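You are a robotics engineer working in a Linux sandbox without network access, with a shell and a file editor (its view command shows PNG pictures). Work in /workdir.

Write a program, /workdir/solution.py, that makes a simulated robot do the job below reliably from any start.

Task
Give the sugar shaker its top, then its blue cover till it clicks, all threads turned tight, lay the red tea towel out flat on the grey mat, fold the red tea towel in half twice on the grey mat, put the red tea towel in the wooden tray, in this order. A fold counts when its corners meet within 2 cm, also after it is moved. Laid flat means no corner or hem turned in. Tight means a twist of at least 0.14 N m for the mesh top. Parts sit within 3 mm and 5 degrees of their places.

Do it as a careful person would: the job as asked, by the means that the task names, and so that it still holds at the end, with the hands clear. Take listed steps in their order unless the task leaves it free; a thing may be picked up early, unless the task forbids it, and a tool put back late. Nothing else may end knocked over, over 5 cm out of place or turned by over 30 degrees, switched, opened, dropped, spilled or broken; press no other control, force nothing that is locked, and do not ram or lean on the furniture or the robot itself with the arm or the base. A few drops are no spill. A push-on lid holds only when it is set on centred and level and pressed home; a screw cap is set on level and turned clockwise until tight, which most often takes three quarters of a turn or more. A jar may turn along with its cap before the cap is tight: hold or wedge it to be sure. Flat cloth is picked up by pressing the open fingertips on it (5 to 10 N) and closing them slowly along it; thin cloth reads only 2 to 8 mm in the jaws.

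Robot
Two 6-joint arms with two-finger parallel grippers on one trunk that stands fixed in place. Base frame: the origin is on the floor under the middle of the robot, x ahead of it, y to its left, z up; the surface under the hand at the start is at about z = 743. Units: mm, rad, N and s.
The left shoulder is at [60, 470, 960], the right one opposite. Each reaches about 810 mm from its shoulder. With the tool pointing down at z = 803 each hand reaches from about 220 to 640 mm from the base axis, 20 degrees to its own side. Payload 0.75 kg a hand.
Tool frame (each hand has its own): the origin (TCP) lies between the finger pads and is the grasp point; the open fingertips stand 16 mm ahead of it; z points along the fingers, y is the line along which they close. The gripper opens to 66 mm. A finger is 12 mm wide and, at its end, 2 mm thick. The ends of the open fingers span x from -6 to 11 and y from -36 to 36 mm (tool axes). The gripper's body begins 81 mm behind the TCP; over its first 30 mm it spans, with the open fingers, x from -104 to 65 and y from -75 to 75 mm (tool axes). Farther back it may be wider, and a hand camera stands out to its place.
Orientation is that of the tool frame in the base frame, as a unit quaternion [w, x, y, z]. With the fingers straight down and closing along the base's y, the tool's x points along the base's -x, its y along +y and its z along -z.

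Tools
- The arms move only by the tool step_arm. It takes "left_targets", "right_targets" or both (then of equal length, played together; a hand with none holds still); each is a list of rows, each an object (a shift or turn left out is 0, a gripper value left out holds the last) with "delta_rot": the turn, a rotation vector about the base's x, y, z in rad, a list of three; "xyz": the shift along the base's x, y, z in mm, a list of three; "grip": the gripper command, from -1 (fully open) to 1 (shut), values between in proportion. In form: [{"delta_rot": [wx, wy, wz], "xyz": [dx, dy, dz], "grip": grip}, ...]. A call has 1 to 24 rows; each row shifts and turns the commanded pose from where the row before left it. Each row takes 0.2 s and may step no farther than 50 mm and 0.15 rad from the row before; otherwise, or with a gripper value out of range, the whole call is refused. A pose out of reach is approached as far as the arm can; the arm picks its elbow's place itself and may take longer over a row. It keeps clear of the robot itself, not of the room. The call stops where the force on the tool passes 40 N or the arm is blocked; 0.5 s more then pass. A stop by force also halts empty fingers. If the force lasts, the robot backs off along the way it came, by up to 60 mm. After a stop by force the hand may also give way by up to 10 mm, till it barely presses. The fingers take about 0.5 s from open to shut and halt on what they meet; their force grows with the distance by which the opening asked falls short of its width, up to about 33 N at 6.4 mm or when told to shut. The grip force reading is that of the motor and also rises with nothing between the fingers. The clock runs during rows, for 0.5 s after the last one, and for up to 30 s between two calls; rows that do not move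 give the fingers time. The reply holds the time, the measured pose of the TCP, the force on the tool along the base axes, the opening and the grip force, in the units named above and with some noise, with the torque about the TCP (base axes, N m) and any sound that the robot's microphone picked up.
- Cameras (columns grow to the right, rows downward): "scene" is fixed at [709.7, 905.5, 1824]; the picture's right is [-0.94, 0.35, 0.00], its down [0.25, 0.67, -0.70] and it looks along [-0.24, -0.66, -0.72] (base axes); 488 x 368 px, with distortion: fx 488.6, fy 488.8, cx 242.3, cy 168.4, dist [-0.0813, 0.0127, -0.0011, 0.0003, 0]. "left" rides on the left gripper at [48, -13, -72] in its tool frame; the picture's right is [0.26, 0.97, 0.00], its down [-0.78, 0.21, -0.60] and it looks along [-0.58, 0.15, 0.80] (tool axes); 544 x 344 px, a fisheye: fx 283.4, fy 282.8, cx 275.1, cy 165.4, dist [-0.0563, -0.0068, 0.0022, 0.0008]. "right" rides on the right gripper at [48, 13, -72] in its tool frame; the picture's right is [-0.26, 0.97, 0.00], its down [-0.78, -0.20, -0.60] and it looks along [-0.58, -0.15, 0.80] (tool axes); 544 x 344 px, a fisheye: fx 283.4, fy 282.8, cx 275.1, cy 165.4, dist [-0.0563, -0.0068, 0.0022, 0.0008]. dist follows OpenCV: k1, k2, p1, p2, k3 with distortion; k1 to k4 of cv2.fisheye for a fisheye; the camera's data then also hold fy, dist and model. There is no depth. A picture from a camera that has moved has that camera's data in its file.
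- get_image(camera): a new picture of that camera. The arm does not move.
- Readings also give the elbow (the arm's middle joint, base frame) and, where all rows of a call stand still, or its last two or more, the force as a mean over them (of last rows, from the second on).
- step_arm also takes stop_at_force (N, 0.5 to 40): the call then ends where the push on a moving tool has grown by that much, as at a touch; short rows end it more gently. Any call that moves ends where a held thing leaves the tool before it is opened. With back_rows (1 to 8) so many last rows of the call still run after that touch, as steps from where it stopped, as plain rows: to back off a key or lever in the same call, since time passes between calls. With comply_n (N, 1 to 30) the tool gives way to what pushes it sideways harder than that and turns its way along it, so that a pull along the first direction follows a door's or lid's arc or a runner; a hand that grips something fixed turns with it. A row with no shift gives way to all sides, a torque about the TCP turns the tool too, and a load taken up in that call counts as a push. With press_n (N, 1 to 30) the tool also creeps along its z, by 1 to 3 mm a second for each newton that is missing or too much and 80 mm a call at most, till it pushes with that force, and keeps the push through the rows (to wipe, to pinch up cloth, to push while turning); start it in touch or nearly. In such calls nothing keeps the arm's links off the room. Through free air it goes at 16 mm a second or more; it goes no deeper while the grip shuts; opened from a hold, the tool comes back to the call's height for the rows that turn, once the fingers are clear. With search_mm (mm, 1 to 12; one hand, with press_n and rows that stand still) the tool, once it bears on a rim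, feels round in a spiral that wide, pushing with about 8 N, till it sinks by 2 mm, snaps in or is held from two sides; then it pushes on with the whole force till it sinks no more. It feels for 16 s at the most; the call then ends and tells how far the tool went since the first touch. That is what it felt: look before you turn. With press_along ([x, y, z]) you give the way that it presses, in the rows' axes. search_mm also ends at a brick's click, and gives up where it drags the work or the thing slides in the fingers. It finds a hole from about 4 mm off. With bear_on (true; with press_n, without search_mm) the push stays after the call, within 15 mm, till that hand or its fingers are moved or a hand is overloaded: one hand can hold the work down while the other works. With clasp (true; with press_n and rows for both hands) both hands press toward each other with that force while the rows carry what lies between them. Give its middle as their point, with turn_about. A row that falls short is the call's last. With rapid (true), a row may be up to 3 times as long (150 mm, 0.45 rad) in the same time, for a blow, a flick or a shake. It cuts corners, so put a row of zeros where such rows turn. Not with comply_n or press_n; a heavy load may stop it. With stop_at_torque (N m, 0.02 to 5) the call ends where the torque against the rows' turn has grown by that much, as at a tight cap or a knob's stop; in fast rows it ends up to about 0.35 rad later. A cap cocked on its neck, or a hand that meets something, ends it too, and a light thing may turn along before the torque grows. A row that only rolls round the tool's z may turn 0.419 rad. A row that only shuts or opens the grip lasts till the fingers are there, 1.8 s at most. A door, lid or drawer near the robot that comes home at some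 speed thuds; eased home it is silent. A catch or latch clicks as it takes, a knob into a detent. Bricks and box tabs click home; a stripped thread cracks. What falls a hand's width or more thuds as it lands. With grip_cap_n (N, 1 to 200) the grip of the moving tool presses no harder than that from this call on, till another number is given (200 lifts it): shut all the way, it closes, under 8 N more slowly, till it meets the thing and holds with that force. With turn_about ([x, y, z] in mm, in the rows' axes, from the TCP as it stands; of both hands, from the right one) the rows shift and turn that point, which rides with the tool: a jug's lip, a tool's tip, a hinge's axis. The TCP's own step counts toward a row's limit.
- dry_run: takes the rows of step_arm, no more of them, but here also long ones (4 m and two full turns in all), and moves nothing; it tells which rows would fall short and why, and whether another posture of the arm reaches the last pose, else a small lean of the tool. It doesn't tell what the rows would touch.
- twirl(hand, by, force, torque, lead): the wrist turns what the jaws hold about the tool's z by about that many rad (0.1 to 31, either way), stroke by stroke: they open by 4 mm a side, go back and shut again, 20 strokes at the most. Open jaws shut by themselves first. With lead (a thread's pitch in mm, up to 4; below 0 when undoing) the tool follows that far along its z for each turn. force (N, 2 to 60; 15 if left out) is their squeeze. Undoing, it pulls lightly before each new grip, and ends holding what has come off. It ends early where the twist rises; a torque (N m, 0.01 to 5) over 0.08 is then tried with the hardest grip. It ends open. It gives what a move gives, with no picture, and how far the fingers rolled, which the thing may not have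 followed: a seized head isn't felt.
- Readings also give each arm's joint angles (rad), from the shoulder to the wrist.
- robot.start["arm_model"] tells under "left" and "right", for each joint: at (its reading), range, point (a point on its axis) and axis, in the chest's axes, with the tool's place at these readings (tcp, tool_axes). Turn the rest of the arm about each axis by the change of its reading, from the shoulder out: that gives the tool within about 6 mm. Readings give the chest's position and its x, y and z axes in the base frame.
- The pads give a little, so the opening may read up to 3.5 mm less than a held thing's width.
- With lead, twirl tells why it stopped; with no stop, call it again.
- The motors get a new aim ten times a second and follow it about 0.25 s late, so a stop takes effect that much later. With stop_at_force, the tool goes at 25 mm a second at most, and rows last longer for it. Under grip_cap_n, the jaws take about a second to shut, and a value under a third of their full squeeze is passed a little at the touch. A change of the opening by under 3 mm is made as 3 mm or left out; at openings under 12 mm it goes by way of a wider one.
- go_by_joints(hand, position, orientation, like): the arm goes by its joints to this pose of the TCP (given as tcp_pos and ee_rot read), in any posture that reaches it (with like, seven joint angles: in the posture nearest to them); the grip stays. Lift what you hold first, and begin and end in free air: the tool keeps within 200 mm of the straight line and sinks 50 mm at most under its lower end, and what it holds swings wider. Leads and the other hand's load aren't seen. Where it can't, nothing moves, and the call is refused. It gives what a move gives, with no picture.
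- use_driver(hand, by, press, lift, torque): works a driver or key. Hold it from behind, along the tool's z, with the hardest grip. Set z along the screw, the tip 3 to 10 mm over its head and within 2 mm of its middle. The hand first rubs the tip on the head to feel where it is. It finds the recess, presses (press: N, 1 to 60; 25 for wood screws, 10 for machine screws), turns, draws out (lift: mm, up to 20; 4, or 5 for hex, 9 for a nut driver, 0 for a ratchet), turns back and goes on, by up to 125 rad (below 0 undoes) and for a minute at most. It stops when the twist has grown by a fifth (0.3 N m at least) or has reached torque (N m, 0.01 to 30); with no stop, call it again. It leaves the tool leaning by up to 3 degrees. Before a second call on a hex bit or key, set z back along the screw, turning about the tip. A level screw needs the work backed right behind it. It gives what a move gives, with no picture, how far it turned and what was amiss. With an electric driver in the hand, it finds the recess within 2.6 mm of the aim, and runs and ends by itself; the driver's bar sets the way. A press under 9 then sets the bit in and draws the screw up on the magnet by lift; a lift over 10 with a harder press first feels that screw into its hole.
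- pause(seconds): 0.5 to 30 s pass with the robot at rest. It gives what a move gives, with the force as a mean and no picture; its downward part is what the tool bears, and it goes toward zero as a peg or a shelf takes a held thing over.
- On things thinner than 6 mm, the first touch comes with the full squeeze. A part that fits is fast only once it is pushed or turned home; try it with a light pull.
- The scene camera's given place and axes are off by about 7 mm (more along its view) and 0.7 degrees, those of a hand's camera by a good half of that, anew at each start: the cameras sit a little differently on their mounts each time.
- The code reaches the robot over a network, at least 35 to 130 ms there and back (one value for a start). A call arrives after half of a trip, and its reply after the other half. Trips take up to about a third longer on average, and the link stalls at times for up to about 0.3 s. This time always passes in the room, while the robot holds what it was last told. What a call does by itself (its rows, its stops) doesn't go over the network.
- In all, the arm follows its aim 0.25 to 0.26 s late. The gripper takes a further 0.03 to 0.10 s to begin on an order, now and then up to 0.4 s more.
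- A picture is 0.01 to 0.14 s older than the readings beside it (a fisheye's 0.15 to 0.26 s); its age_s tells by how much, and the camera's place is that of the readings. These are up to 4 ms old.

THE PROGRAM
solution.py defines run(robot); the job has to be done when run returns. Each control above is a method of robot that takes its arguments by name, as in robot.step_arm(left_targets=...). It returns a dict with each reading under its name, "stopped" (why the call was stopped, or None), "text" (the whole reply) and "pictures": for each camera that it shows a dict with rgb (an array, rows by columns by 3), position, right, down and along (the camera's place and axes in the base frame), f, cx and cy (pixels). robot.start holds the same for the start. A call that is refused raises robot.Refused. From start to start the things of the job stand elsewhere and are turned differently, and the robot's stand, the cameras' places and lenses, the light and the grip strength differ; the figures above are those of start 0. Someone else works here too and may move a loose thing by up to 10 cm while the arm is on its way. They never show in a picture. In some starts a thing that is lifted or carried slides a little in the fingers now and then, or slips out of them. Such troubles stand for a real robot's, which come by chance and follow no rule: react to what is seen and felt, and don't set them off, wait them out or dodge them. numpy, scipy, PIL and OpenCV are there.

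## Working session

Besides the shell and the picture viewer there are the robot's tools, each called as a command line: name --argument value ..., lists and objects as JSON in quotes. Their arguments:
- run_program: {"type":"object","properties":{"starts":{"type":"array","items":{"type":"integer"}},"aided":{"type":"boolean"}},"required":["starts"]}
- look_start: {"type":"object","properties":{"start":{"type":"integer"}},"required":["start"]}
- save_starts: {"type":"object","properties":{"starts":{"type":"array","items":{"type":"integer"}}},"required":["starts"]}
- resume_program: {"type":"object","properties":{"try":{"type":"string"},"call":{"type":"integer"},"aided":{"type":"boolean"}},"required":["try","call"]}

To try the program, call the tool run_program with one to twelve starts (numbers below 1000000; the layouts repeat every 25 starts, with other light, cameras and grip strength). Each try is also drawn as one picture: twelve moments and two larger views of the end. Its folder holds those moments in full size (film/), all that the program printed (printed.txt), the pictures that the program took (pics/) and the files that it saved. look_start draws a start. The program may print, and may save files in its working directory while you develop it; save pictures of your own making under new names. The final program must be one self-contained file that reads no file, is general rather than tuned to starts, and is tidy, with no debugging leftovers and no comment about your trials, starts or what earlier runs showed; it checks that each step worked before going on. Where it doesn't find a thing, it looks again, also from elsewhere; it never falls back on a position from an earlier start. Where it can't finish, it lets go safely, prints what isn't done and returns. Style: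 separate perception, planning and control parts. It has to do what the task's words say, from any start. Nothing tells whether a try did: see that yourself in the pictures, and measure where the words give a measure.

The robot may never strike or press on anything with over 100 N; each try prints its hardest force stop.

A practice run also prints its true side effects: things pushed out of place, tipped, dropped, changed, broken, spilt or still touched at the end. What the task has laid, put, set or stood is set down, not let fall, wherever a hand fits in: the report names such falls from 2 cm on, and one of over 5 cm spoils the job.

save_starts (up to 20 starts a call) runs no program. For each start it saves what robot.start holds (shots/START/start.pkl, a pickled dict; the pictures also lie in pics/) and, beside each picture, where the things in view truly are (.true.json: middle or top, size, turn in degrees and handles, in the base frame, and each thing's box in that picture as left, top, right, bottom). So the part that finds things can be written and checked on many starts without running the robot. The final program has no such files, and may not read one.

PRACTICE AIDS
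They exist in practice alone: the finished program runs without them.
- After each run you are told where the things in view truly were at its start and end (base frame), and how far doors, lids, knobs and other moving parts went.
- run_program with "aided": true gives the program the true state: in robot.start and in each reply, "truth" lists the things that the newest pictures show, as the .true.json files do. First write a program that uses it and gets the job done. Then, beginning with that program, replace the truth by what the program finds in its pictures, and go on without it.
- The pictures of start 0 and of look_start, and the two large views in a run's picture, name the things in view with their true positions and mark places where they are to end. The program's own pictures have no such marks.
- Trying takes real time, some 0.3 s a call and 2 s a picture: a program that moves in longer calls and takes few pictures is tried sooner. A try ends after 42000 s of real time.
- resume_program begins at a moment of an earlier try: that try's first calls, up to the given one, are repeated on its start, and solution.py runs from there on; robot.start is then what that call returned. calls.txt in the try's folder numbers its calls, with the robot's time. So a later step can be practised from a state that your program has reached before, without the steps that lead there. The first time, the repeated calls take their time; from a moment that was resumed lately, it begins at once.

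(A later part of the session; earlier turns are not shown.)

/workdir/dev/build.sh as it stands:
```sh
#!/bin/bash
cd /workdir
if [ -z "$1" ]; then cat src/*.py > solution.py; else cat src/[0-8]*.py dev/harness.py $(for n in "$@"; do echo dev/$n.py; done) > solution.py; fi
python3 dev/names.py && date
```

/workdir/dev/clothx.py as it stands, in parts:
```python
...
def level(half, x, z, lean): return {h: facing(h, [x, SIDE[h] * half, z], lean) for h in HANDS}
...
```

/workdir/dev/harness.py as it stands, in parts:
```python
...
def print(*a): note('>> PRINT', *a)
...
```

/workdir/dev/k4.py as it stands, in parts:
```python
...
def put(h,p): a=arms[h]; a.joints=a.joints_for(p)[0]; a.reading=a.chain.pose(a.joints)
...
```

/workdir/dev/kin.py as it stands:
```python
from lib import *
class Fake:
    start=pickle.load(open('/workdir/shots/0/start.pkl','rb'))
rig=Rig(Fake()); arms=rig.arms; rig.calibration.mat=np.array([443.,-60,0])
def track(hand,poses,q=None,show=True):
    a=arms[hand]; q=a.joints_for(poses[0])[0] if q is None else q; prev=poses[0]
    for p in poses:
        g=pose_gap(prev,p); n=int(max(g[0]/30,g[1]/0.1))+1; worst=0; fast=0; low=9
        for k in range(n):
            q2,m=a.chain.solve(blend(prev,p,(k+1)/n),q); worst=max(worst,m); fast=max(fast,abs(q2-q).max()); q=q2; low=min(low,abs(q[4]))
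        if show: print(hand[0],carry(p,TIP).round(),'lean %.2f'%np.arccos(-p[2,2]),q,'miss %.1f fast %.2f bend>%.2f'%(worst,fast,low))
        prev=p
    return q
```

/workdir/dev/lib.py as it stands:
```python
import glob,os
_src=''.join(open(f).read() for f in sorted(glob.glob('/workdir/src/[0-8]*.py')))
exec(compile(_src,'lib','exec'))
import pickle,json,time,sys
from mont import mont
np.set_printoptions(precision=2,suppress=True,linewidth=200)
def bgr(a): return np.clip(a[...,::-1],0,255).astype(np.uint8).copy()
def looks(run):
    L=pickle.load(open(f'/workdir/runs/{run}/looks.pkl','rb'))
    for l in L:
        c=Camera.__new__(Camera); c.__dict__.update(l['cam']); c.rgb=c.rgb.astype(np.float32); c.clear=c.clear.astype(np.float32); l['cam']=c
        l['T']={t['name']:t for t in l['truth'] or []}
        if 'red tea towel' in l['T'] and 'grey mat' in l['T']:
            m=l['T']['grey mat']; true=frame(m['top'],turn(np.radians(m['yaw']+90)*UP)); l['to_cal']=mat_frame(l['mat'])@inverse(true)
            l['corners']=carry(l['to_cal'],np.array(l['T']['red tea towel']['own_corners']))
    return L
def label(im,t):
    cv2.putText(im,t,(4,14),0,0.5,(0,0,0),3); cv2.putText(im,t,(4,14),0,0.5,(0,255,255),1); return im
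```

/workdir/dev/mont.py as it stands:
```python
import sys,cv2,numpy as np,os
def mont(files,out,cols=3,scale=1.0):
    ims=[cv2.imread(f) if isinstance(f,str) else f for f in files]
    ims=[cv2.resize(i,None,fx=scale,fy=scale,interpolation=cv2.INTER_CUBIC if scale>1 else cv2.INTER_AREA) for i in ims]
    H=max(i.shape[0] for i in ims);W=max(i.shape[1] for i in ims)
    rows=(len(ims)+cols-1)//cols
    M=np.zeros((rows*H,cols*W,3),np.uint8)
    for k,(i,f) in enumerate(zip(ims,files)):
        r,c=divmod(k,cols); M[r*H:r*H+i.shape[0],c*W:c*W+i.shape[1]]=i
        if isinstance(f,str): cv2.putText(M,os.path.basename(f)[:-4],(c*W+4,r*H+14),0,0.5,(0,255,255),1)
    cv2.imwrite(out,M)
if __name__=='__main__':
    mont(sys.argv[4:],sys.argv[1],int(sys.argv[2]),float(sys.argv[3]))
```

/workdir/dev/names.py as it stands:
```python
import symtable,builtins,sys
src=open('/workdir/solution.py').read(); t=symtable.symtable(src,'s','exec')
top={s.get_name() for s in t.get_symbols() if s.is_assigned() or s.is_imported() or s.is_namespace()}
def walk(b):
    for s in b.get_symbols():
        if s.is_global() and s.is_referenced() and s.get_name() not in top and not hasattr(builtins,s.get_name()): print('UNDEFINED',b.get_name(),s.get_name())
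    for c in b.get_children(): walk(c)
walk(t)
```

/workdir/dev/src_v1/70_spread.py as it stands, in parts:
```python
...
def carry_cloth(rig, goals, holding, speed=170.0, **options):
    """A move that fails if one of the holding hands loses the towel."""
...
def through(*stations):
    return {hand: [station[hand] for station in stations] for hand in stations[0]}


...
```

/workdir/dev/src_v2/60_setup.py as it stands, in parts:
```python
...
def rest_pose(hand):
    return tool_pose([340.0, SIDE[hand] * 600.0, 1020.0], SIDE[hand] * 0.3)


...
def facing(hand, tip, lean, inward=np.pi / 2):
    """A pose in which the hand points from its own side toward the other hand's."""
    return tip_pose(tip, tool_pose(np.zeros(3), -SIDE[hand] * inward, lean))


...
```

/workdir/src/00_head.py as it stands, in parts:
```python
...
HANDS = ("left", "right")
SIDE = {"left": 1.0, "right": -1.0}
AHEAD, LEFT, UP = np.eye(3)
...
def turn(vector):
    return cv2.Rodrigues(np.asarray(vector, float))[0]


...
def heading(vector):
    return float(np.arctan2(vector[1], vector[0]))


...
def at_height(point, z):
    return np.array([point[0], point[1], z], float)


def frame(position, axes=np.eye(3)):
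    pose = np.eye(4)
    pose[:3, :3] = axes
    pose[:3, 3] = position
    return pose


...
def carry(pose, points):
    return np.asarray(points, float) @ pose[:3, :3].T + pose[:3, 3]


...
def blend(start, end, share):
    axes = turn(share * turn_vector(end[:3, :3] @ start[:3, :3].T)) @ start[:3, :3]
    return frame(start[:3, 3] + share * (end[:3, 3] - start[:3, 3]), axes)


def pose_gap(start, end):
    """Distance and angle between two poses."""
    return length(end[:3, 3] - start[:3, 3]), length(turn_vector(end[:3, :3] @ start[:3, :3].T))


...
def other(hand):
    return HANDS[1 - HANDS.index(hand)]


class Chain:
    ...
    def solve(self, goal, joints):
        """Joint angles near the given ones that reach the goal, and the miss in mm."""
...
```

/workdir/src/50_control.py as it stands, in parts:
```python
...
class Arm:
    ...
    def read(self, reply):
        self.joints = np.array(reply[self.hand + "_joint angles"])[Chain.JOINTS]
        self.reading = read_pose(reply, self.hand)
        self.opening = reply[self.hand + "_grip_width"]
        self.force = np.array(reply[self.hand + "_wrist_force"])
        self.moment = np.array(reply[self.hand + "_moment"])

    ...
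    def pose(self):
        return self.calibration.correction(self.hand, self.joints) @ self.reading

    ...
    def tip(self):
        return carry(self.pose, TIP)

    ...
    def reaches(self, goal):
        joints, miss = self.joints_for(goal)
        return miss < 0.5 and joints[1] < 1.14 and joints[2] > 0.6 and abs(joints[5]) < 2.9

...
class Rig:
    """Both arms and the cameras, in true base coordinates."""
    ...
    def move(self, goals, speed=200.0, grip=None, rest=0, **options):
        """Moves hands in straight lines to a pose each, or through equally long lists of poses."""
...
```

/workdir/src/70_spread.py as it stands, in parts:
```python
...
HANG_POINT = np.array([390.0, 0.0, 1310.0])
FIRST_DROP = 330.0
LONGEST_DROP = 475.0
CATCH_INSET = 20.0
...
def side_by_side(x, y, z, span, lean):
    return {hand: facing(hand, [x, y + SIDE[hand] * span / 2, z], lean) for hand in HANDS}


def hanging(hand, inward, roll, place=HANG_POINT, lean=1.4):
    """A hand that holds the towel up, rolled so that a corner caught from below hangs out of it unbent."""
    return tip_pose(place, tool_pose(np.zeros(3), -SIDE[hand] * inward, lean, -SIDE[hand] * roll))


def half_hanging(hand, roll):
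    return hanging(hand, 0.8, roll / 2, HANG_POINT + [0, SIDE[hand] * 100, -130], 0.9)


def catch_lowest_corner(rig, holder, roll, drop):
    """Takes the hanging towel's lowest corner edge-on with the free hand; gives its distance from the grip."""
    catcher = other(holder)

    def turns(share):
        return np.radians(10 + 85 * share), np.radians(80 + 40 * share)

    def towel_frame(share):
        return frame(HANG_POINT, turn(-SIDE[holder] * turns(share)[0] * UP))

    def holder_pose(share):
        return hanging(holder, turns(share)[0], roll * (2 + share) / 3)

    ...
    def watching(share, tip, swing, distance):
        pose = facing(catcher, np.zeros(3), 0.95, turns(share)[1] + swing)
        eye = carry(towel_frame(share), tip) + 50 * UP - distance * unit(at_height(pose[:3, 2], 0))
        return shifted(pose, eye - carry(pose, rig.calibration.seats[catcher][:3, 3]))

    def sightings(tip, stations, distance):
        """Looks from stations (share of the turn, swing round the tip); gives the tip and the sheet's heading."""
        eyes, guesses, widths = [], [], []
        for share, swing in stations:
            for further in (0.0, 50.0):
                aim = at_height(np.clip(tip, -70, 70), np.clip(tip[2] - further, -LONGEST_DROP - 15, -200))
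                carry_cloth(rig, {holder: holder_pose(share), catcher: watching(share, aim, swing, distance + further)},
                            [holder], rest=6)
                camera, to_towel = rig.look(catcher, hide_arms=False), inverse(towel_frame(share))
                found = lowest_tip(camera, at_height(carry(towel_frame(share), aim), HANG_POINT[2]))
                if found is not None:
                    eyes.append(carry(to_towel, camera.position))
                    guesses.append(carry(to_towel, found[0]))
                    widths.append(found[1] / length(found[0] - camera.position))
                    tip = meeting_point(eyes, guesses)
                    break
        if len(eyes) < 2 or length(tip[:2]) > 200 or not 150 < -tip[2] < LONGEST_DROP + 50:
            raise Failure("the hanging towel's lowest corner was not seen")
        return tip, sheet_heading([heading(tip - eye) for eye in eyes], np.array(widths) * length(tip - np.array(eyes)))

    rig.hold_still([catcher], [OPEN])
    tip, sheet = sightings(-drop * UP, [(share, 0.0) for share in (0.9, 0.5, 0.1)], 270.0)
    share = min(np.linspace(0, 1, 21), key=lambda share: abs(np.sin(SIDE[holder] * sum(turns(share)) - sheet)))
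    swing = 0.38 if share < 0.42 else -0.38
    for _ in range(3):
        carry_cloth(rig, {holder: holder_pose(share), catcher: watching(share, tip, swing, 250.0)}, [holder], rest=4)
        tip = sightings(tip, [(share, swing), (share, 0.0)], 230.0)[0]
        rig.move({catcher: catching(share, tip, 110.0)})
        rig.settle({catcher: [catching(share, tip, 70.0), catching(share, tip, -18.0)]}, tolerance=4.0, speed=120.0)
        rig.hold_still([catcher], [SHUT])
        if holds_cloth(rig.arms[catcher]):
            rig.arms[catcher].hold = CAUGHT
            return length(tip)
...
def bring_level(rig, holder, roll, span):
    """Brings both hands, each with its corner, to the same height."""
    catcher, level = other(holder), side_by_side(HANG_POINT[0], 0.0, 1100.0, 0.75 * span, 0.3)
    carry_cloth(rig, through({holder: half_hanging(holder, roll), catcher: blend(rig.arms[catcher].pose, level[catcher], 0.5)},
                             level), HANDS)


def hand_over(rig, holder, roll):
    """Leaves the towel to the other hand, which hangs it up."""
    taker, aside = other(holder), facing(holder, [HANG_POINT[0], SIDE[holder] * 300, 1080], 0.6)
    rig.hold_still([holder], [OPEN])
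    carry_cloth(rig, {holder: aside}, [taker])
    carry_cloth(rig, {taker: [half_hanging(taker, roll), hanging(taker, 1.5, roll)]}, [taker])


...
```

```bash
cd /workdir; cat dev/k4.py; cat dev/g.sh; cd dev; python3 k11.py 2>&1 | cut -c1-200 | head -80
```

```text
from kin import *
import types
# offline dry run: perfect tracking, reports misses
def fake_move(self,goals,speed=200.,grip=None,rest=0,**o):
    for h,g in goals.items():
        a=self.arms[h]; P=[a.pose]+(g if isinstance(g,list) else [g]); q=a.joints; worst=0; low=9; fast=0
        for p0,p1 in zip(P,P[1:]):
            gp=pose_gap(p0,p1); n=int(max(gp[0]/30,gp[1]/0.1))+1
            for k in range(n):
                q2,m=a.chain.solve(blend(p0,p1,(k+1)/n),q); fast=max(fast,abs(q2-q).max()); q=q2; worst=max(worst,m); low=min(low,abs(q[4]))
        a.joints=q; a.reading=a.chain.pose(q)
        if worst>1 or fast>0.5 or VERB: print('  ',sys._getframe(2).f_code.co_name,sys._getframe(1).f_code.co_name,h[0],a.tip.round(),'lean %.2f'%np.arccos(-a.pose[2,2]),q,'miss %.0f fast %.2f bend %.2f'%(worst,fast,low))
    return {'stopped':None}
VERB=len(sys.argv)>1
Rig.move=fake_move; Rig.hold_still=lambda *a,**k:None; Rig.send=lambda *a,**k:None
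import lib
lib.holds_cloth=lambda a:True
lib.tauten=lambda rig:372.
def put(h,p): a=arms[h]; a.joints=a.joints_for(p)[0]; a.reading=a.chain.pose(a.joints)
if __name__=='__main__':
 for mat in ([443,-60,0],[443,40,0],[493,-110,0]):
  rig.calibration.mat=np.array(mat,float)
  for keeper in HANDS:
    print(mat,keeper)
    for h in HANDS: put(h,side_by_side(390,0,1100,440,0.3)[h]); arms[h].body_side=-1
    lay_diagonal(rig,450.)
    h=other(keeper); k=arms[keeper].tip; apex=k+[232-28,SIDE[h]*(339-25),0]
    inward=level_direction(-SIDE[h]*np.radians(169))
    rig.move(lifted(rig,[h],80)); rig.move({h:overlooking(rig,h,apex,200.)})
    p=pinch_pose(arms[h],apex,heading(inward)+np.pi/2); print('  pinch lean',np.arccos(-p[2,2])); rig.move({h:p}); arms[h].body_side=np.sign(p[:3,0]@inward)
    lay_by_hem(rig,1); print('  end leans',[np.arccos(-a.pose[2,2]) for a in arms.values()])
#!/bin/bash
# g.sh run pattern
cd /workdir; grep -E "${2:->>|closed|capped|Error|STOP|reach|FAIL}" runs/$1/log.txt | sed 's/np.float64//g; s/array//g; s/\.0\b//g' | cut -c1-${3:-260}
   sightings carry_cloth r [444. -94. 899.] lean 1.15 [ 0.45  1.2   0.45  1.07  1.96 -1.08] miss 217 fast 0.42 bend 1.44
   <module> catch_lowest_corner r [ 490.  -47. 1000.] lean 1.31 [ 0.43  1.09  0.45  1.31  1.7  -1.46] miss 37 fast 0.06 bend 1.70
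   catch_lowest_corner settle r [425.  61. 987.] lean 1.29 [ 0.65  1.1   0.45  1.28  1.5  -1.39] miss 51 fast 0.05 bend 1.50
   catch_lowest_corner settle r [425.  61. 987.] lean 1.29 [ 0.65  1.1   0.45  1.28  1.5  -1.39] miss 51 fast 0.00 bend 1.50
   catch_lowest_corner settle r [425.  61. 987.] lean 1.29 [ 0.65  1.1   0.45  1.28  1.5  -1.39] miss 51 fast 0.00 bend 1.50
   catch_lowest_corner settle r [425.  61. 987.] lean 1.29 [ 0.65  1.1   0.45  1.28  1.5  -1.39] miss 51 fast 0.00 bend 1.50
   sightings carry_cloth r [444. -94. 899.] lean 1.15 [ 0.45  1.2   0.45  1.07  1.96 -1.08] miss 217 fast 0.42 bend 1.44
   <module> catch_lowest_corner r [ 490.  -47. 1000.] lean 1.31 [ 0.43  1.09  0.45  1.31  1.7  -1.46] miss 37 fast 0.06 bend 1.70
   catch_lowest_corner settle r [425.  61. 987.] lean 1.29 [ 0.65  1.1   0.45  1.28  1.5  -1.39] miss 51 fast 0.05 bend 1.50
   catch_lowest_corner settle r [425.  61. 987.] lean 1.29 [ 0.65  1.1   0.45  1.28  1.5  -1.39] miss 51 fast 0.00 bend 1.50
   catch_lowest_corner settle r [425.  61. 987.] lean 1.29 [ 0.65  1.1   0.45  1.28  1.5  -1.39] miss 51 fast 0.00 bend 1.50
   catch_lowest_corner settle r [425.  61. 987.] lean 1.29 [ 0.65  1.1   0.45  1.28  1.5  -1.39] miss 51 fast 0.00 bend 1.50
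   catch_lowest_corner carry_cloth r [ 483. -124.  940.] lean 1.08 [ 0.37  1.11  0.45  1.04  1.93 -1.22] miss 151 fast 0.37 bend 1.06
   sightings carry_cloth r [ 478. -106.  945.] lean 1.05 [ 0.4   1.09  0.45  1.03  1.9  -1.23] miss 141 fast 0.01 bend 1.90
   sightings carry_cloth r [ 498. -158.  970.] lean 1.06 [ 0.3   1.05  0.45  1.04  1.98 -1.35] miss 106 fast 0.32 bend 1.47
   sightings carry_cloth r [ 498. -158.  970.] lean 1.06 [ 0.3   1.05  0.45  1.04  1.98 -1.35] miss 106 fast 0.32 bend 1.47
   catch_lowest_corner carry_cloth r [ 493. -157.  922.] lean 1.13 [ 0.3   1.16  0.45  1.07  1.99 -1.24] miss 165 fast 0.39 bend 1.06
   sightings carry_cloth r [ 491. -139.  930.] lean 1.09 [ 0.34  1.13  0.45  1.04  1.95 -1.26] miss 148 fast 0.01 bend 1.95
done left 300.0
   sightings carry_cloth r [ 480.  -78. 1055.] lean 0.94 [ 0.45  0.87  0.45  0.96  1.76 -1.08] miss 87 fast 0.28 bend 1.32
   sightings carry_cloth r [ 537.  -83. 1110.] lean 0.90 [0.48 0.47 0.97 0.69 1.11 3.05] miss 358 fast 3.99 bend 1.11
   <module> catch_lowest_corner r [ 491.  -45. 1037.] lean 1.35 [0.43 1.04 0.45 1.36 1.69 3.05] miss 351 fast 0.12 bend 1.18
   catch_lowest_corner settle r [ 423.   61. 1012.] lean 1.34 [0.64 1.08 0.45 1.33 1.52 3.05] miss 360 fast 0.05 bend 1.52
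   catch_lowest_corner settle r [ 423.   61. 1012.] lean 1.34 [0.64 1.08 0.45 1.33 1.52 3.05] miss 360 fast 0.00 bend 1.52
   catch_lowest_corner settle r [ 423.   61. 1012.] lean 1.34 [0.64 1.08 0.45 1.33 1.52 3.05] miss 360 fast 0.00 bend 1.52
   catch_lowest_corner settle r [ 423.   61. 1012.] lean 1.34 [0.64 1.08 0.45 1.33 1.52 3.05] miss 360 fast 0.00 bend 1.52
   sightings carry_cloth r [ 537.  -83. 1110.] lean 0.90 [0.48 0.47 0.97 0.69 1.11 3.05] miss 358 fast 3.99 bend 1.11
   <module> catch_lowest_corner r [ 491.  -45. 1037.] lean 1.35 [0.43 1.04 0.45 1.36 1.69 3.05] miss 351 fast 0.12 bend 1.18
   catch_lowest_corner settle r [ 423.   61. 1012.] lean 1.34 [0.64 1.08 0.45 1.33 1.52 3.05] miss 360 fast 0.05 bend 1.52
   catch_lowest_corner settle r [ 423.   61. 1012.] lean 1.34 [0.64 1.08 0.45 1.33 1.52 3.05] miss 360 fast 0.00 bend 1.52
   catch_lowest_corner settle r [ 423.   61. 1012.] lean 1.34 [0.64 1.08 0.45 1.33 1.52 3.05] miss 360 fast 0.00 bend 1.52
   catch_lowest_corner settle r [ 423.   61. 1012.] lean 1.34 [0.64 1.08 0.45 1.33 1.52 3.05] miss 360 fast 0.00 bend 1.52
   catch_lowest_corner carry_cloth r [ 487. -107. 1053.] lean 0.97 [ 0.39  0.88  0.45  1.    1.83 -1.11] miss 94 fast 0.29 bend 1.20
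   sightings carry_cloth r [ 478.  -90. 1047.] lean 0.96 [ 0.43  0.89  0.45  0.99  1.81 -1.09] miss 101 fast 0.01 bend 1.81
   catch_lowest_corner carry_cloth r [ 566.  -96. 1107.] lean 2.21 [0.36 1.22 0.45 2.21 1.61 1.29] miss 589 fast 2.34 bend 1.21
   sightings carry_cloth r [ 501.  -93. 1025.] lean 1.10 [0.38 0.98 0.45 1.12 1.79 3.05] miss 625 fast 1.42 bend 1.40
   sightings carry_cloth r [ 468.  -79. 1129.] lean 0.95 [0.47 0.43 0.99 0.89 1.37 3.05] miss 400 fast 0.10 bend 1.35
   <module> catch_lowest_corner r [ 454.  -58. 1113.] lean 1.30 [0.46 0.37 1.36 1.34 1.18 3.05] miss 319 fast 0.03 bend 1.18
   catch_lowest_corner settle r [ 441.   69. 1113.] lean 1.30 [0.7  0.61 0.97 1.25 1.   3.05] miss 365 fast 0.12 bend 1.00
   catch_lowest_corner settle r [ 441.   69. 1113.] lean 1.30 [0.7  0.61 0.97 1.25 1.   3.05] miss 365 fast 0.00 bend 1.00
   catch_lowest_corner settle r [ 441.   69. 1113.] lean 1.30 [0.7  0.61 0.97 1.25 1.   3.05] miss 365 fast 0.00 bend 1.00
   catch_lowest_corner settle r [ 441.   69. 1113.] lean 1.30 [0.7  0.61 0.97 1.25 1.   3.05] miss 365 fast 0.00 bend 1.00
   sightings carry_cloth r [ 461. -169.  946.] lean 1.43 [ 0.3   1.22  0.45  1.32  2.18 -0.78] miss 286 fast 0.40 bend 1.62
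   <module> catch_lowest_corner r [ 504. -136. 1076.] lean 1.34 [ 0.28  0.97  0.45  1.37  1.88 -1.34] miss 45 fast 0.06 bend 1.88
   sightings carry_cloth r [ 461. -169.  946.] lean 1.43 [ 0.3   1.22  0.45  1.32  2.18 -0.78] miss 286 fast 0.40 bend 1.62
   <module> catch_lowest_corner r [ 504. -136. 1076.] lean 1.34 [ 0.28  0.97  0.45  1.37  1.88 -1.34] miss 45 fast 0.06 bend 1.88
   catch_lowest_corner carry_cloth r [ 498. -138. 1008.] lean 1.02 [ 0.33  0.98  0.45  1.04  1.91 -1.09] miss 142 fast 0.35 bend 1.20
   sightings carry_cloth r [ 492. -120. 1006.] lean 1.01 [ 0.37  0.97  0.45  1.02  1.88 -1.07] miss 142 fast 0.01 bend 1.88
   catch_lowest_corner carry_cloth r [ 609. -123. 1103.] lean 2.16 [0.3  1.01 0.85 2.22 1.49 1.32] miss 629 fast 2.43 bend 1.21
   sightings carry_cloth r [ 519. -125. 1016.] lean 1.11 [0.31 1.   0.45 1.13 1.82 3.05] miss 357 fast 0.18 bend 0.89
   sightings carry_cloth r [ 478. -168. 1129.] lean 0.95 [0.29 0.33 1.15 0.93 1.48 3.05] miss 368 fast 0.12 bend 1.47
   <module> catch_lowest_corner r [ 464. -148. 1112.] lean 1.30 [0.27 0.3  1.47 1.33 1.36 3.05] miss 301 fast 0.03 bend 1.36
   catch_lowest_corner settle r [ 451.  -21. 1113.] lean 1.30 [0.54 0.43 1.27 1.33 1.12 3.05] miss 329 fast 0.07 bend 1.12
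   catch_lowest_corner settle r [ 451.  -21. 1113.] lean 1.30 [0.54 0.43 1.27 1.33 1.12 3.05] miss 329 fast 0.00 bend 1.12
   catch_lowest_corner settle r [ 451.  -21. 1113.] lean 1.30 [0.54 0.43 1.27 1.33 1.12 3.05] miss 329 fast 0.00 bend 1.12
   catch_lowest_corner settle r [ 451.  -21. 1113.] lean 1.30 [0.54 0.43 1.27 1.33 1.12 3.05] miss 329 fast 0.00 bend 1.12
done left 220.0
   sightings carry_cloth r [ 390.    0. 1310.] lean 1.40 [ 1.26  0.29  0.88 -1.12  1.07  3.05] miss 12 fast 0.25 bend 0.53
   sightings carry_cloth r [ 390.    0. 1310.] lean 1.40 [ 1.26  0.29  0.88 -1.12  1.07  3.05] miss 12 fast 0.25 bend 0.53
   catch_lowest_corner carry_cloth r [ 390.   -0. 1310.] lean 1.40 [ 1.02  0.06  1.21 -0.37  0.5   2.81] miss 4 fast 0.20 bend 0.50
   sightings carry_cloth r [ 390.    0. 1310.] lean 1.40 [ 1.26  0.29  0.88 -1.12  1.07  3.05] miss 12 fast 0.25 bend 0.53
   catch_lowest_corner carry_cloth r [ 390.    0. 1310.] lean 1.40 [ 1.17  0.15  1.09 -0.94  0.8   3.05] miss 17 fast 0.10 bend 0.80
   sightings carry_cloth r [ 390.    0. 1310.] lean 1.40 [ 1.17  0.15  1.09 -0.94  0.8   3.05] miss 17 fast 0.00 bend 0.80
   sightings carry_cloth r [ 390.    0. 1310.] lean 1.40 [ 1.17  0.15  1.09 -0.94  0.8   3.05] miss 17 fast 0.00 bend 0.80
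   sightings carry_cloth r [ 390.    0. 1310.] lean 1.40 [ 1.26  0.29  0.88 -1.12  1.07  3.05] miss 12 fast 0.25 bend 0.53
   sightings carry_cloth r [ 390.    0. 1310.] lean 1.40 [ 1.26  0.29  0.88 -1.12  1.07  3.05] miss 12 fast 0.25 bend 0.53
   sightings carry_cloth r [ 390.    0. 1310.] lean 1.40 [ 1.26  0.29  0.88 -1.12  1.07  3.05] miss 12 fast 0.25 bend 0.53
   sightings carry_cloth r [ 390.    0. 1310.] lean 1.40 [ 1.26  0.29  0.88 -1.12  1.07  3.05] miss 12 fast 0.25 bend 0.53
   sightings carry_cloth r [ 390.    0. 1310.] lean 1.40 [ 1.26  0.29  0.88 -1.12  1.07  3.05] miss 12 fast 0.25 bend 0.53
   sightings carry_cloth r [ 390.    0. 1310.] lean 1.40 [ 1.26  0.29  0.88 -1.12  1.07  3.05] miss 12 fast 0.25 bend 0.53
   catch_lowest_corner carry_cloth r [ 390.   -0. 1310.] lean 1.40 [ 1.02  0.06  1.21 -0.37  0.5   2.81] miss 4 fast 0.20 bend 0.50
   sightings carry_cloth r [ 390.    0. 1310.] lean 1.40 [ 1.26  0.29  0.88 -1.12  1.07  3.05] miss 12 fast 0.25 bend 0.53
   catch_lowest_corner carry_cloth r [ 390.    0. 1310.] lean 1.40 [ 1.17  0.15  1.09 -0.94  0.8   3.05] miss 17 fast 0.10 bend 0.80
   sightings carry_cloth r [ 390.    0. 1310.] lean 1.40 [ 1.17  0.15  1.09 -0.94  0.8   3.05] miss 17 fast 0.00 bend 0.80
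   sightings carry_cloth r [ 390.    0. 1310.] lean 1.40 [ 1.17  0.15  1.09 -0.94  0.8   3.05] miss 17 fast 0.00 bend 0.80
   sightings carry_cloth r [ 390.    0. 1310.] lean 1.40 [ 1.26  0.29  0.88 -1.12  1.07  3.05] miss 12 fast 0.25 bend 0.53
   sightings carry_cloth r [ 390.    0. 1310.] lean 1.40 [ 1.26  0.29  0.88 -1.12  1.07  3.05] miss 12 fast 0.25 bend 0.53
   sightings carry_cloth r [ 390.    0. 1310.] lean 1.40 [ 1.26  0.29  0.88 -1.12  1.07  3.05] miss 12 fast 0.25 bend 0.53
   sightings carry_cloth r [ 390.    0. 1310.] lean 1.40 [ 1.26  0.29  0.88 -1.12  1.07  3.05] miss 12 fast 0.25 bend 0.53
   sightings carry_cloth r [ 390.    0. 1310.] lean 1.40 [ 1.26  0.29  0.88 -1.12  1.07  3.05] miss 12 fast 0.25 bend 0.53
```

```bash
cd /workdir/dev; cat kin.py; cat > k12.py <<'EOF'
from k4 import *
import k4
lib.slide_fingers=lambda *a,**k:None
Rig.roll=lambda *a,**k:None
def flook(self,name,**k): return types.SimpleNamespace(position=(self.arms[name].pose@self.calibration.seats[name])[:3,3])
Rig.look=flook
WORST=[0]
def fake_move(self,goals,speed=200.,grip=None,rest=0,**o):
    for h,g in goals.items():
        a=self.arms[h]; P=[a.pose]+(g if isinstance(g,list) else [g]); q=a.joints; worst=0
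        for p0,p1 in zip(P,P[1:]):
            gp=pose_gap(p0,p1); n=int(max(gp[0]/30,gp[1]/0.1))+1
            for k in range(n):
                q,m=a.chain.solve(blend(p0,p1,(k+1)/n),q); worst=max(worst,m)
        a.joints=q; a.reading=a.chain.pose(q)
        if h!=holder: WORST.append(worst)
    return {'stopped':None}
Rig.move=fake_move
for holder,roll,drop in (('left',0.,300.),('left',0.,220.),('right',3.,470.),('left',3.,470.)):
  for off in ((0,0),(50,50),(-50,-50),(50,-50),(-50,50)):
    out=[]
    for sheet in (0.,0.4,0.8,1.2,1.6,2.0,2.4,2.8):
      def tipf(cam,g):
          az=heading(arms[holder].pose[:3,2]); return (HANG_POINT+turn(az*UP)@np.array([off[0],off[1],-drop]),20.)
      lib.lowest_tip=tipf; lib.sheet_heading=lambda *a:sheet
      put(holder,hanging(holder,1.5,0)); 
      if roll: put(holder,side_by_side(390,0,1100,300,0.3)[holder]); rig.move({holder:[half_hanging(holder,roll),hanging(holder,1.5,roll)]})
      c=other(holder); put(c,facing(c,[390,SIDE[c]*300,1080],0.6) if roll else rest_pose(c))
      del WORST[:]
      try: catch_lowest_corner(rig,holder,roll,drop)
      except Failure as f: print(f)
      out.append('%d@%d'%(max(WORST),np.argmax(WORST)) if max(WORST)>1 else '.')
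    print(holder,drop,off,out)
EOF
python3 k12.py
```

```text
from lib import *
class Fake:
    start=pickle.load(open('/workdir/shots/0/start.pkl','rb'))
rig=Rig(Fake()); arms=rig.arms; rig.calibration.mat=np.array([443.,-60,0])
def track(hand,poses,q=None,show=True):
    a=arms[hand]; q=a.joints_for(poses[0])[0] if q is None else q; prev=poses[0]
    for p in poses:
        g=pose_gap(prev,p); n=int(max(g[0]/30,g[1]/0.1))+1; worst=0; fast=0; low=9
        for k in range(n):
            q2,m=a.chain.solve(blend(prev,p,(k+1)/n),q); worst=max(worst,m); fast=max(fast,abs(q2-q).max()); q=q2; low=min(low,abs(q[4]))
        if show: print(hand[0],carry(p,TIP).round(),'lean %.2f'%np.arccos(-p[2,2]),q,'miss %.1f fast %.2f bend>%.2f'%(worst,fast,low))
        prev=p
    return q
left 300.0 (0, 0) ['.', '.', '.', '.', '.', '.', '.', '.']
left 300.0 (50, 50) ['.', '.', '.', '.', '.', '.', '178@3', '.']
left 300.0 (-50, -50) ['.', '.', '.', '.', '.', '.', '.', '.']
left 300.0 (50, -50) ['.', '.', '.', '.', '.', '.', '.', '.']
left 300.0 (-50, 50) ['.', '110@5', '226@5', '.', '.', '.', '.', '.']
left 220.0 (0, 0) ['.', '.', '72@5', '.', '.', '.', '16@3', '.']
left 220.0 (50, 50) ['.', '137@5', '194@5', '.', '.', '149@4', '430@3', '.']
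left 220.0 (-50, -50) ['.', '.', '.', '.', '.', '.', '.', '.']
left 220.0 (50, -50) ['.', '.', '.', '.', '.', '.', '.', '.']
left 220.0 (-50, 50) ['18@5', '270@5', '375@5', '.', '.', '.', '160@4', '.']
right 470.0 (0, 0) ['.', '.', '.', '.', '.', '.', '.', '.']
right 470.0 (50, 50) ['.', '.', '.', '.', '.', '.', '.', '.']
right 470.0 (-50, -50) ['.', '.', '.', '.', '.', '.', '37@5', '.']
right 470.0 (50, -50) ['.', '.', '.', '.', '.', '.', '.', '.']
right 470.0 (-50, 50) ['.', '.', '.', '.', '.', '.', '.', '.']
left 470.0 (0, 0) ['.', '.', '.', '.', '.', '.', '.', '.']
left 470.0 (50, 50) ['.', '.', '.', '.', '.', '.', '.', '.']
left 470.0 (-50, -50) ['.', '.', '.', '.', '.', '.', '.', '.']
left 470.0 (50, -50) ['.', '.', '.', '.', '.', '.', '.', '.']
left 470.0 (-50, 50) ['.', '.', '36@5', '.', '.', '.', '.', '.']
```

```bash
cd /workdir; python3 - <<'EOF'
p='src/70_spread.py'; s=open(p).read()
s=s.replace('''def half_hanging(hand, roll):
    return hanging(hand, 0.8, roll / 2, HANG_POINT + [0, SIDE[hand] * 100, -130], 0.9)
''','''def half_hanging(arm, roll, goal):
    """The pose half way between holding the towel from above and hanging it up, half way to the goal."""
    return hanging(arm.hand, 0.8, roll / 2, (arm.tip + goal) / 2, 0.9)
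''')
s=s.replace('''    catcher = other(holder)

    def turns''','''    catcher, grip = other(holder), HANG_POINT.copy()

    def turns''')
s=s.replace("return frame(HANG_POINT, turn(-SIDE[holder]","return frame(grip, turn(-SIDE[holder]")
s=s.replace("roll * (2 + share) / 3)","roll * (2 + share) / 3, grip)")
s=s.replace("at_height(carry(towel_frame(share), aim), HANG_POINT[2]))","at_height(carry(towel_frame(share), aim), grip[2]))")
s=s.replace('''    swing = 0.38 if share''','''    grip[2] = min(grip[2], CATCH_Z - tip[2])
    swing = 0.38 if share''')
s=s.replace("FIRST_DROP = 330.0\n","CATCH_Z = 860.0\nFIRST_DROP = 330.0\n")
s=s.replace('''    carry_cloth(rig, through({holder: half_hanging(holder, roll), catcher: blend(rig.arms[catcher].pose, level[catcher], 0.5)},
                             level), HANDS)''','''    carry_cloth(rig, through({holder: half_hanging(rig.arms[holder], roll, level[holder][:3, 3]),
                              catcher: blend(rig.arms[catcher].pose, level[catcher], 0.5)}, level), HANDS)''')
s=s.replace("[half_hanging(taker, roll), hanging","[half_hanging(rig.arms[taker], roll, HANG_POINT), hanging")
open(p,'w').write(s)
p='dev/k12.py'; s=open(p).read()
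s=s.replace("half_hanging(holder,roll)","half_hanging(arms[holder],roll,HANG_POINT)").replace("return (HANG_POINT+turn","return (arms[holder].tip+turn")
s=s.replace("if h!=holder: WORST.append(worst)","WORST.append(worst if h!=holder or worst>20 else 0)")
s=s.replace("try: catch_lowest_corner(rig,holder,roll,drop)","try: sp=catch_lowest_corner(rig,holder,roll,drop); bring_level(rig,holder,roll,sp); hand_over(rig,holder,3.0)")
open(p,'w').write(s)
EOF
cd dev; cat lib.py | head -20; python3 k12.py
```

```text
import glob,os
_src=''.join(open(f).read() for f in sorted(glob.glob('/workdir/src/[0-8]*.py')))
exec(compile(_src,'lib','exec'))
import pickle,json,time,sys
from mont import mont
np.set_printoptions(precision=2,suppress=True,linewidth=200)
def bgr(a): return np.clip(a[...,::-1],0,255).astype(np.uint8).copy()
def looks(run):
    L=pickle.load(open(f'/workdir/runs/{run}/looks.pkl','rb'))
    for l in L:
        c=Camera.__new__(Camera); c.__dict__.update(l['cam']); c.rgb=c.rgb.astype(np.float32); c.clear=c.clear.astype(np.float32); l['cam']=c
        l['T']={t['name']:t for t in l['truth'] or []}
        if 'red tea towel' in l['T'] and 'grey mat' in l['T']:
            m=l['T']['grey mat']; true=frame(m['top'],turn(np.radians(m['yaw']+90)*UP)); l['to_cal']=mat_frame(l['mat'])@inverse(true)
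            l['corners']=carry(l['to_cal'],np.array(l['T']['red tea towel']['own_corners']))
    return L
def label(im,t):
    cv2.putText(im,t,(4,14),0,0.5,(0,0,0),3); cv2.putText(im,t,(4,14),0,0.5,(0,255,255),1); return im
left 300.0 (0, 0) ['.', '.', '.', '.', '.', '.', '.', '51@14']
left 300.0 (50, 50) ['.', '.', '.', '.', '.', '.', '.', '51@14']
left 300.0 (-50, -50) ['.', '.', '.', '.', '.', '.', '.', '51@14']
left 300.0 (50, -50) ['.', '.', '.', '.', '.', '.', '.', '51@14']
left 300.0 (-50, 50) ['.', '.', '53@11', '.', '.', '.', '.', '51@14']
left 220.0 (0, 0) ['114@10', '.', '.', '.', '.', '.', '.', '20@6']
left 220.0 (50, 50) ['114@10', '.', '.', '.', '.', '.', '.', '20@8']
left 220.0 (-50, -50) ['114@10', '.', '.', '.', '.', '.', '.', '20@10']
left 220.0 (50, -50) ['114@10', '.', '.', '.', '.', '.', '.', '20@10']
left 220.0 (-50, 50) ['114@10', '.', '53@11', '.', '.', '.', '.', '20@6']
right 470.0 (0, 0) ['.', '.', '.', '.', '.', '.', '.', '.']
right 470.0 (50, 50) ['.', '.', '.', '.', '.', '.', '.', '.']
right 470.0 (-50, -50) ['.', '.', '.', '.', '.', '.', '37@11', '.']
right 470.0 (50, -50) ['.', '.', '.', '.', '.', '.', '.', '.']
right 470.0 (-50, 50) ['.', '.', '.', '.', '.', '.', '.', '.']
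left 470.0 (0, 0) ['.', '.', '.', '.', '.', '.', '.', '.']
left 470.0 (50, 50) ['.', '.', '.', '.', '.', '.', '.', '.']
left 470.0 (-50, -50) ['.', '.', '.', '.', '.', '.', '.', '.']
left 470.0 (50, -50) ['.', '.', '.', '.', '.', '.', '.', '.']
left 470.0 (-50, 50) ['.', '.', '36@11', '.', '.', '.', '.', '.']
```

```bash
cd /workdir; sed -i 's/grip\[2\] = min(grip\[2\], CATCH_Z - tip\[2\])/grip[2] = np.clip(CATCH_Z - tip[2], grip[2] - 100, grip[2])/' src/70_spread.py; cd dev; python3 k12.py
```

```text
left 300.0 (0, 0) ['.', '.', '.', '.', '.', '.', '.', '.']
left 300.0 (50, 50) ['.', '.', '.', '.', '.', '.', '29@7', '.']
left 300.0 (-50, -50) ['.', '.', '.', '.', '.', '.', '.', '.']
left 300.0 (50, -50) ['.', '.', '.', '.', '.', '.', '.', '.']
left 300.0 (-50, 50) ['.', '.', '95@11', '.', '.', '.', '.', '.']
left 220.0 (0, 0) ['.', '.', '.', '.', '.', '.', '.', '.']
left 220.0 (50, 50) ['.', '.', '.', '.', '.', '.', '144@7', '.']
left 220.0 (-50, -50) ['.', '.', '.', '.', '.', '.', '.', '.']
left 220.0 (50, -50) ['.', '.', '.', '.', '.', '.', '.', '.']
left 220.0 (-50, 50) ['.', '74@11', '194@11', '.', '.', '.', '.', '.']
right 470.0 (0, 0) ['.', '.', '.', '.', '.', '.', '.', '.']
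right 470.0 (50, 50) ['.', '.', '.', '.', '.', '.', '.', '.']
right 470.0 (-50, -50) ['.', '.', '.', '.', '.', '.', '37@11', '.']
right 470.0 (50, -50) ['.', '.', '.', '.', '.', '.', '.', '.']
right 470.0 (-50, 50) ['.', '.', '.', '.', '.', '.', '.', '.']
left 470.0 (0, 0) ['.', '.', '.', '.', '.', '.', '.', '.']
left 470.0 (50, 50) ['.', '.', '.', '.', '.', '.', '.', '.']
left 470.0 (-50, -50) ['.', '.', '.', '.', '.', '.', '.', '.']
left 470.0 (50, -50) ['.', '.', '.', '.', '.', '.', '.', '.']
left 470.0 (-50, 50) ['.', '.', '36@11', '.', '.', '.', '.', '.']
```

```bash
cd /workdir; python3 - <<'EOF'
p='src/70_spread.py'; s=open(p).read()
s=s.replace("    grip[2] = np.clip(CATCH_Z - tip[2], grip[2] - 100, grip[2])\n","    grip -= np.clip(carry(towel_frame(share), tip) - CATCH_POINT, [0, -30, 0], [50, 30, 100])\n")
s=s.replace("CATCH_Z = 860.0\n","CATCH_POINT = np.array([390.0, 0.0, 860.0])\n")
open(p,'w').write(s)
EOF
cd dev; python3 k12.py; cd ..; dev/build.sh hooks x7
```

```text
left 300.0 (0, 0) ['.', '.', '.', '.', '.', '.', '.', '.']
left 300.0 (50, 50) ['.', '.', '.', '.', '.', '.', '.', '.']
left 300.0 (-50, -50) ['.', '.', '.', '.', '.', '.', '.', '.']
left 300.0 (50, -50) ['.', '.', '.', '.', '.', '.', '.', '.']
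left 300.0 (-50, 50) ['.', '.', '.', '.', '.', '.', '.', '.']
left 220.0 (0, 0) ['.', '.', '.', '.', '.', '.', '.', '.']
left 220.0 (50, 50) ['.', '.', '.', '.', '.', '.', '.', '.']
left 220.0 (-50, -50) ['.', '.', '.', '.', '.', '.', '.', '.']
left 220.0 (50, -50) ['.', '.', '.', '.', '.', '.', '.', '.']
left 220.0 (-50, 50) ['.', '.', '.', '.', '.', '.', '.', '.']
right 470.0 (0, 0) ['.', '.', '.', '.', '.', '.', '.', '.']
right 470.0 (50, 50) ['.', '.', '.', '32@10', '.', '.', '.', '.']
the hanging towel's lowest corner was not seen
the hanging towel's lowest corner was not seen
right 470.0 (-50, -50) ['.', '.', '.', '.', '82@10', '82@10', '.', '.']
right 470.0 (50, -50) ['.', '.', '30@6', '22@10', '31@10', '31@10', '.', '.']
right 470.0 (-50, 50) ['.', '.', '.', '22@8', '.', '.', '.', '.']
left 470.0 (0, 0) ['.', '.', '.', '.', '.', '.', '.', '.']
left 470.0 (50, 50) ['.', '.', '.', '30@6', '30@6', '31@6', '20@6', '.']
left 470.0 (-50, -50) ['.', '.', '.', '.', '.', '22@8', '.', '.']
left 470.0 (50, -50) ['.', '.', '.', '.', '.', '32@6', '.', '.']
the hanging towel's lowest corner was not seen
the hanging towel's lowest corner was not seen
left 470.0 (-50, 50) ['.', '.', '.', '81@10', '81@10', '.', '.', '.']
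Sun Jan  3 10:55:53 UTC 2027
```

```bash
cd /workdir; python3 - <<'EOF'
p='src/70_spread.py'; s=open(p).read()
s=s.replace("    grip -= np.clip(carry(towel_frame(share), tip) - CATCH_POINT, [0, -30, 0], [50, 30, 100])\n",
"    grip[2] = np.clip(CATCH_Z - tip[2], grip[2] - 100, grip[2])\n")
s=s.replace("CATCH_POINT = np.array([390.0, 0.0, 860.0])\n","CATCH_Z = 860.0\n")
s=s.replace("    swing = 0.38 if share < 0.42 else -0.38\n",
"""    while share > 0.5 and not rig.arms[catcher].reaches(watching(share, tip, 0.0, 230.0)):
        share -= 0.05
    swing = 0.38 if share < 0.42 and rig.arms[catcher].reaches(watching(share, tip, 0.38, 250.0)) else -0.38
""")
open(p,'w').write(s)
EOF
sed -n 30,100p src/70_spread.py; cd dev; python3 k12.py; cd ..; dev/build.sh hooks x7
```

```text
def half_hanging(arm, roll, goal):
    """The pose half way between holding the towel from above and hanging it up, half way to the goal."""
    return hanging(arm.hand, 0.8, roll / 2, (arm.tip + goal) / 2, 0.9)


def catch_lowest_corner(rig, holder, roll, drop):
    """Takes the hanging towel's lowest corner edge-on with the free hand; gives its distance from the grip."""
    catcher, grip = other(holder), HANG_POINT.copy()

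    def turns(share):
        return np.radians(10 + 85 * share), np.radians(80 + 40 * share)

    def towel_frame(share):
        return frame(grip, turn(-SIDE[holder] * turns(share)[0] * UP))

    def holder_pose(share):
        return hanging(holder, turns(share)[0], roll * (2 + share) / 3, grip)

    def catching(share, tip, setback):
        pose = facing(catcher, carry(towel_frame(share), tip) + CATCH_INSET * UP, 1.3, turns(share)[1])
        return shifted(pose, -setback * unit(at_height(pose[:3, 2], 0)))

    def watching(share, tip, swing, distance):
        pose = facing(catcher, np.zeros(3), 0.95, turns(share)[1] + swing)
        eye = carry(towel_frame(share), tip) + 50 * UP - distance * unit(at_height(pose[:3, 2], 0))
        return shifted(pose, eye - carry(pose, rig.calibration.seats[catcher][:3, 3]))

    def sightings(tip, stations, distance):
        """Looks from stations (share of the turn, swing round the tip); gives the tip and the sheet's heading."""
        eyes, guesses, widths = [], [], []
        for share, swing in stations:
            for further in (0.0, 50.0):
                aim = at_height(np.clip(tip, -70, 70), np.clip(tip[2] - further, -LONGEST_DROP - 15, -200))
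                carry_cloth(rig, {holder: holder_pose(share), catcher: watching(share, aim, swing, distance + further)},
                            [holder], rest=6)
                camera, to_towel = rig.look(catcher, hide_arms=False), inverse(towel_frame(share))
                found = lowest_tip(camera, at_height(carry(towel_frame(share), aim), grip[2]))
                if found is not None:
                    eyes.append(carry(to_towel, camera.position))
                    guesses.append(carry(to_towel, found[0]))
                    widths.append(found[1] / length(found[0] - camera.position))
                    tip = meeting_point(eyes, guesses)
                    break
        if len(eyes) < 2 or length(tip[:2]) > 200 or not 150 < -tip[2] < LONGEST_DROP + 50:
            raise Failure("the hanging towel's lowest corner was not seen")
        return tip, sheet_heading([heading(tip - eye) for eye in eyes], np.array(widths) * length(tip - np.array(eyes)))

    rig.hold_still([catcher], [OPEN])
    tip, sheet = sightings(-drop * UP, [(share, 0.0) for share in (0.9, 0.5, 0.1)], 270.0)
    share = min(np.linspace(0, 1, 21), key=lambda share: abs(np.sin(SIDE[holder] * sum(turns(share)) - sheet)))
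    grip[2] = np.clip(CATCH_Z - tip[2], grip[2] - 100, grip[2])
    while share > 0.5 and not rig.arms[catcher].reaches(watching(share, tip, 0.0, 230.0)):
        share -= 0.05
    swing = 0.38 if share < 0.42 and rig.arms[catcher].reaches(watching(share, tip, 0.38, 250.0)) else -0.38
    for _ in range(3):
        carry_cloth(rig, {holder: holder_pose(share), catcher: watching(share, tip, swing, 250.0)}, [holder], rest=4)
        tip = sightings(tip, [(share, swing), (share, 0.0)], 230.0)[0]
        rig.move({catcher: catching(share, tip, 110.0)})
        rig.settle({catcher: [catching(share, tip, 70.0), catching(share, tip, -18.0)]}, tolerance=4.0, speed=120.0)
        rig.hold_still([catcher], [SHUT])
        if holds_cloth(rig.arms[catcher]):
            rig.arms[catcher].hold = CAUGHT
            return length(tip)
        rig.hold_still([catcher], [OPEN])
        rig.move({catcher: catching(share, tip, 110.0)})
    raise Failure("the hanging towel's lowest corner was missed")


def bring_level(rig, holder, roll, span):
    """Brings both hands, each with its corner, to the same height."""
    catcher, level = other(holder), side_by_side(HANG_POINT[0], 0.0, 1100.0, 0.75 * span, 0.3)
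left 300.0 (0, 0) ['.', '.', '.', '.', '.', '.', '.', '.']
left 300.0 (50, 50) ['.', '.', '.', '.', '.', '.', '.', '.']
left 300.0 (-50, -50) ['.', '.', '.', '.', '.', '.', '.', '.']
left 300.0 (50, -50) ['.', '.', '.', '.', '.', '.', '.', '.']
left 300.0 (-50, 50) ['.', '.', '.', '.', '.', '.', '.', '.']
left 220.0 (0, 0) ['.', '.', '.', '.', '.', '.', '.', '.']
left 220.0 (50, 50) ['.', '.', '.', '.', '.', '.', '.', '.']
left 220.0 (-50, -50) ['.', '.', '.', '.', '.', '.', '.', '.']
left 220.0 (50, -50) ['.', '.', '.', '.', '.', '.', '.', '.']
left 220.0 (-50, 50) ['.', '.', '.', '.', '.', '.', '.', '.']
right 470.0 (0, 0) ['.', '.', '.', '.', '.', '.', '.', '.']
right 470.0 (50, 50) ['.', '.', '.', '.', '.', '.', '.', '.']
right 470.0 (-50, -50) ['.', '.', '.', '.', '.', '.', '.', '.']
right 470.0 (50, -50) ['.', '.', '.', '.', '.', '.', '.', '.']
right 470.0 (-50, 50) ['.', '.', '.', '.', '.', '.', '.', '.']
left 470.0 (0, 0) ['.', '.', '.', '.', '.', '.', '.', '.']
left 470.0 (50, 50) ['.', '.', '.', '.', '.', '.', '.', '.']
left 470.0 (-50, -50) ['.', '.', '.', '.', '.', '.', '.', '.']
left 470.0 (50, -50) ['.', '.', '.', '.', '.', '.', '.', '.']
left 470.0 (-50, 50) ['.', '.', '.', '.', '.', '.', '.', '.']
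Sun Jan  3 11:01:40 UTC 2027
```

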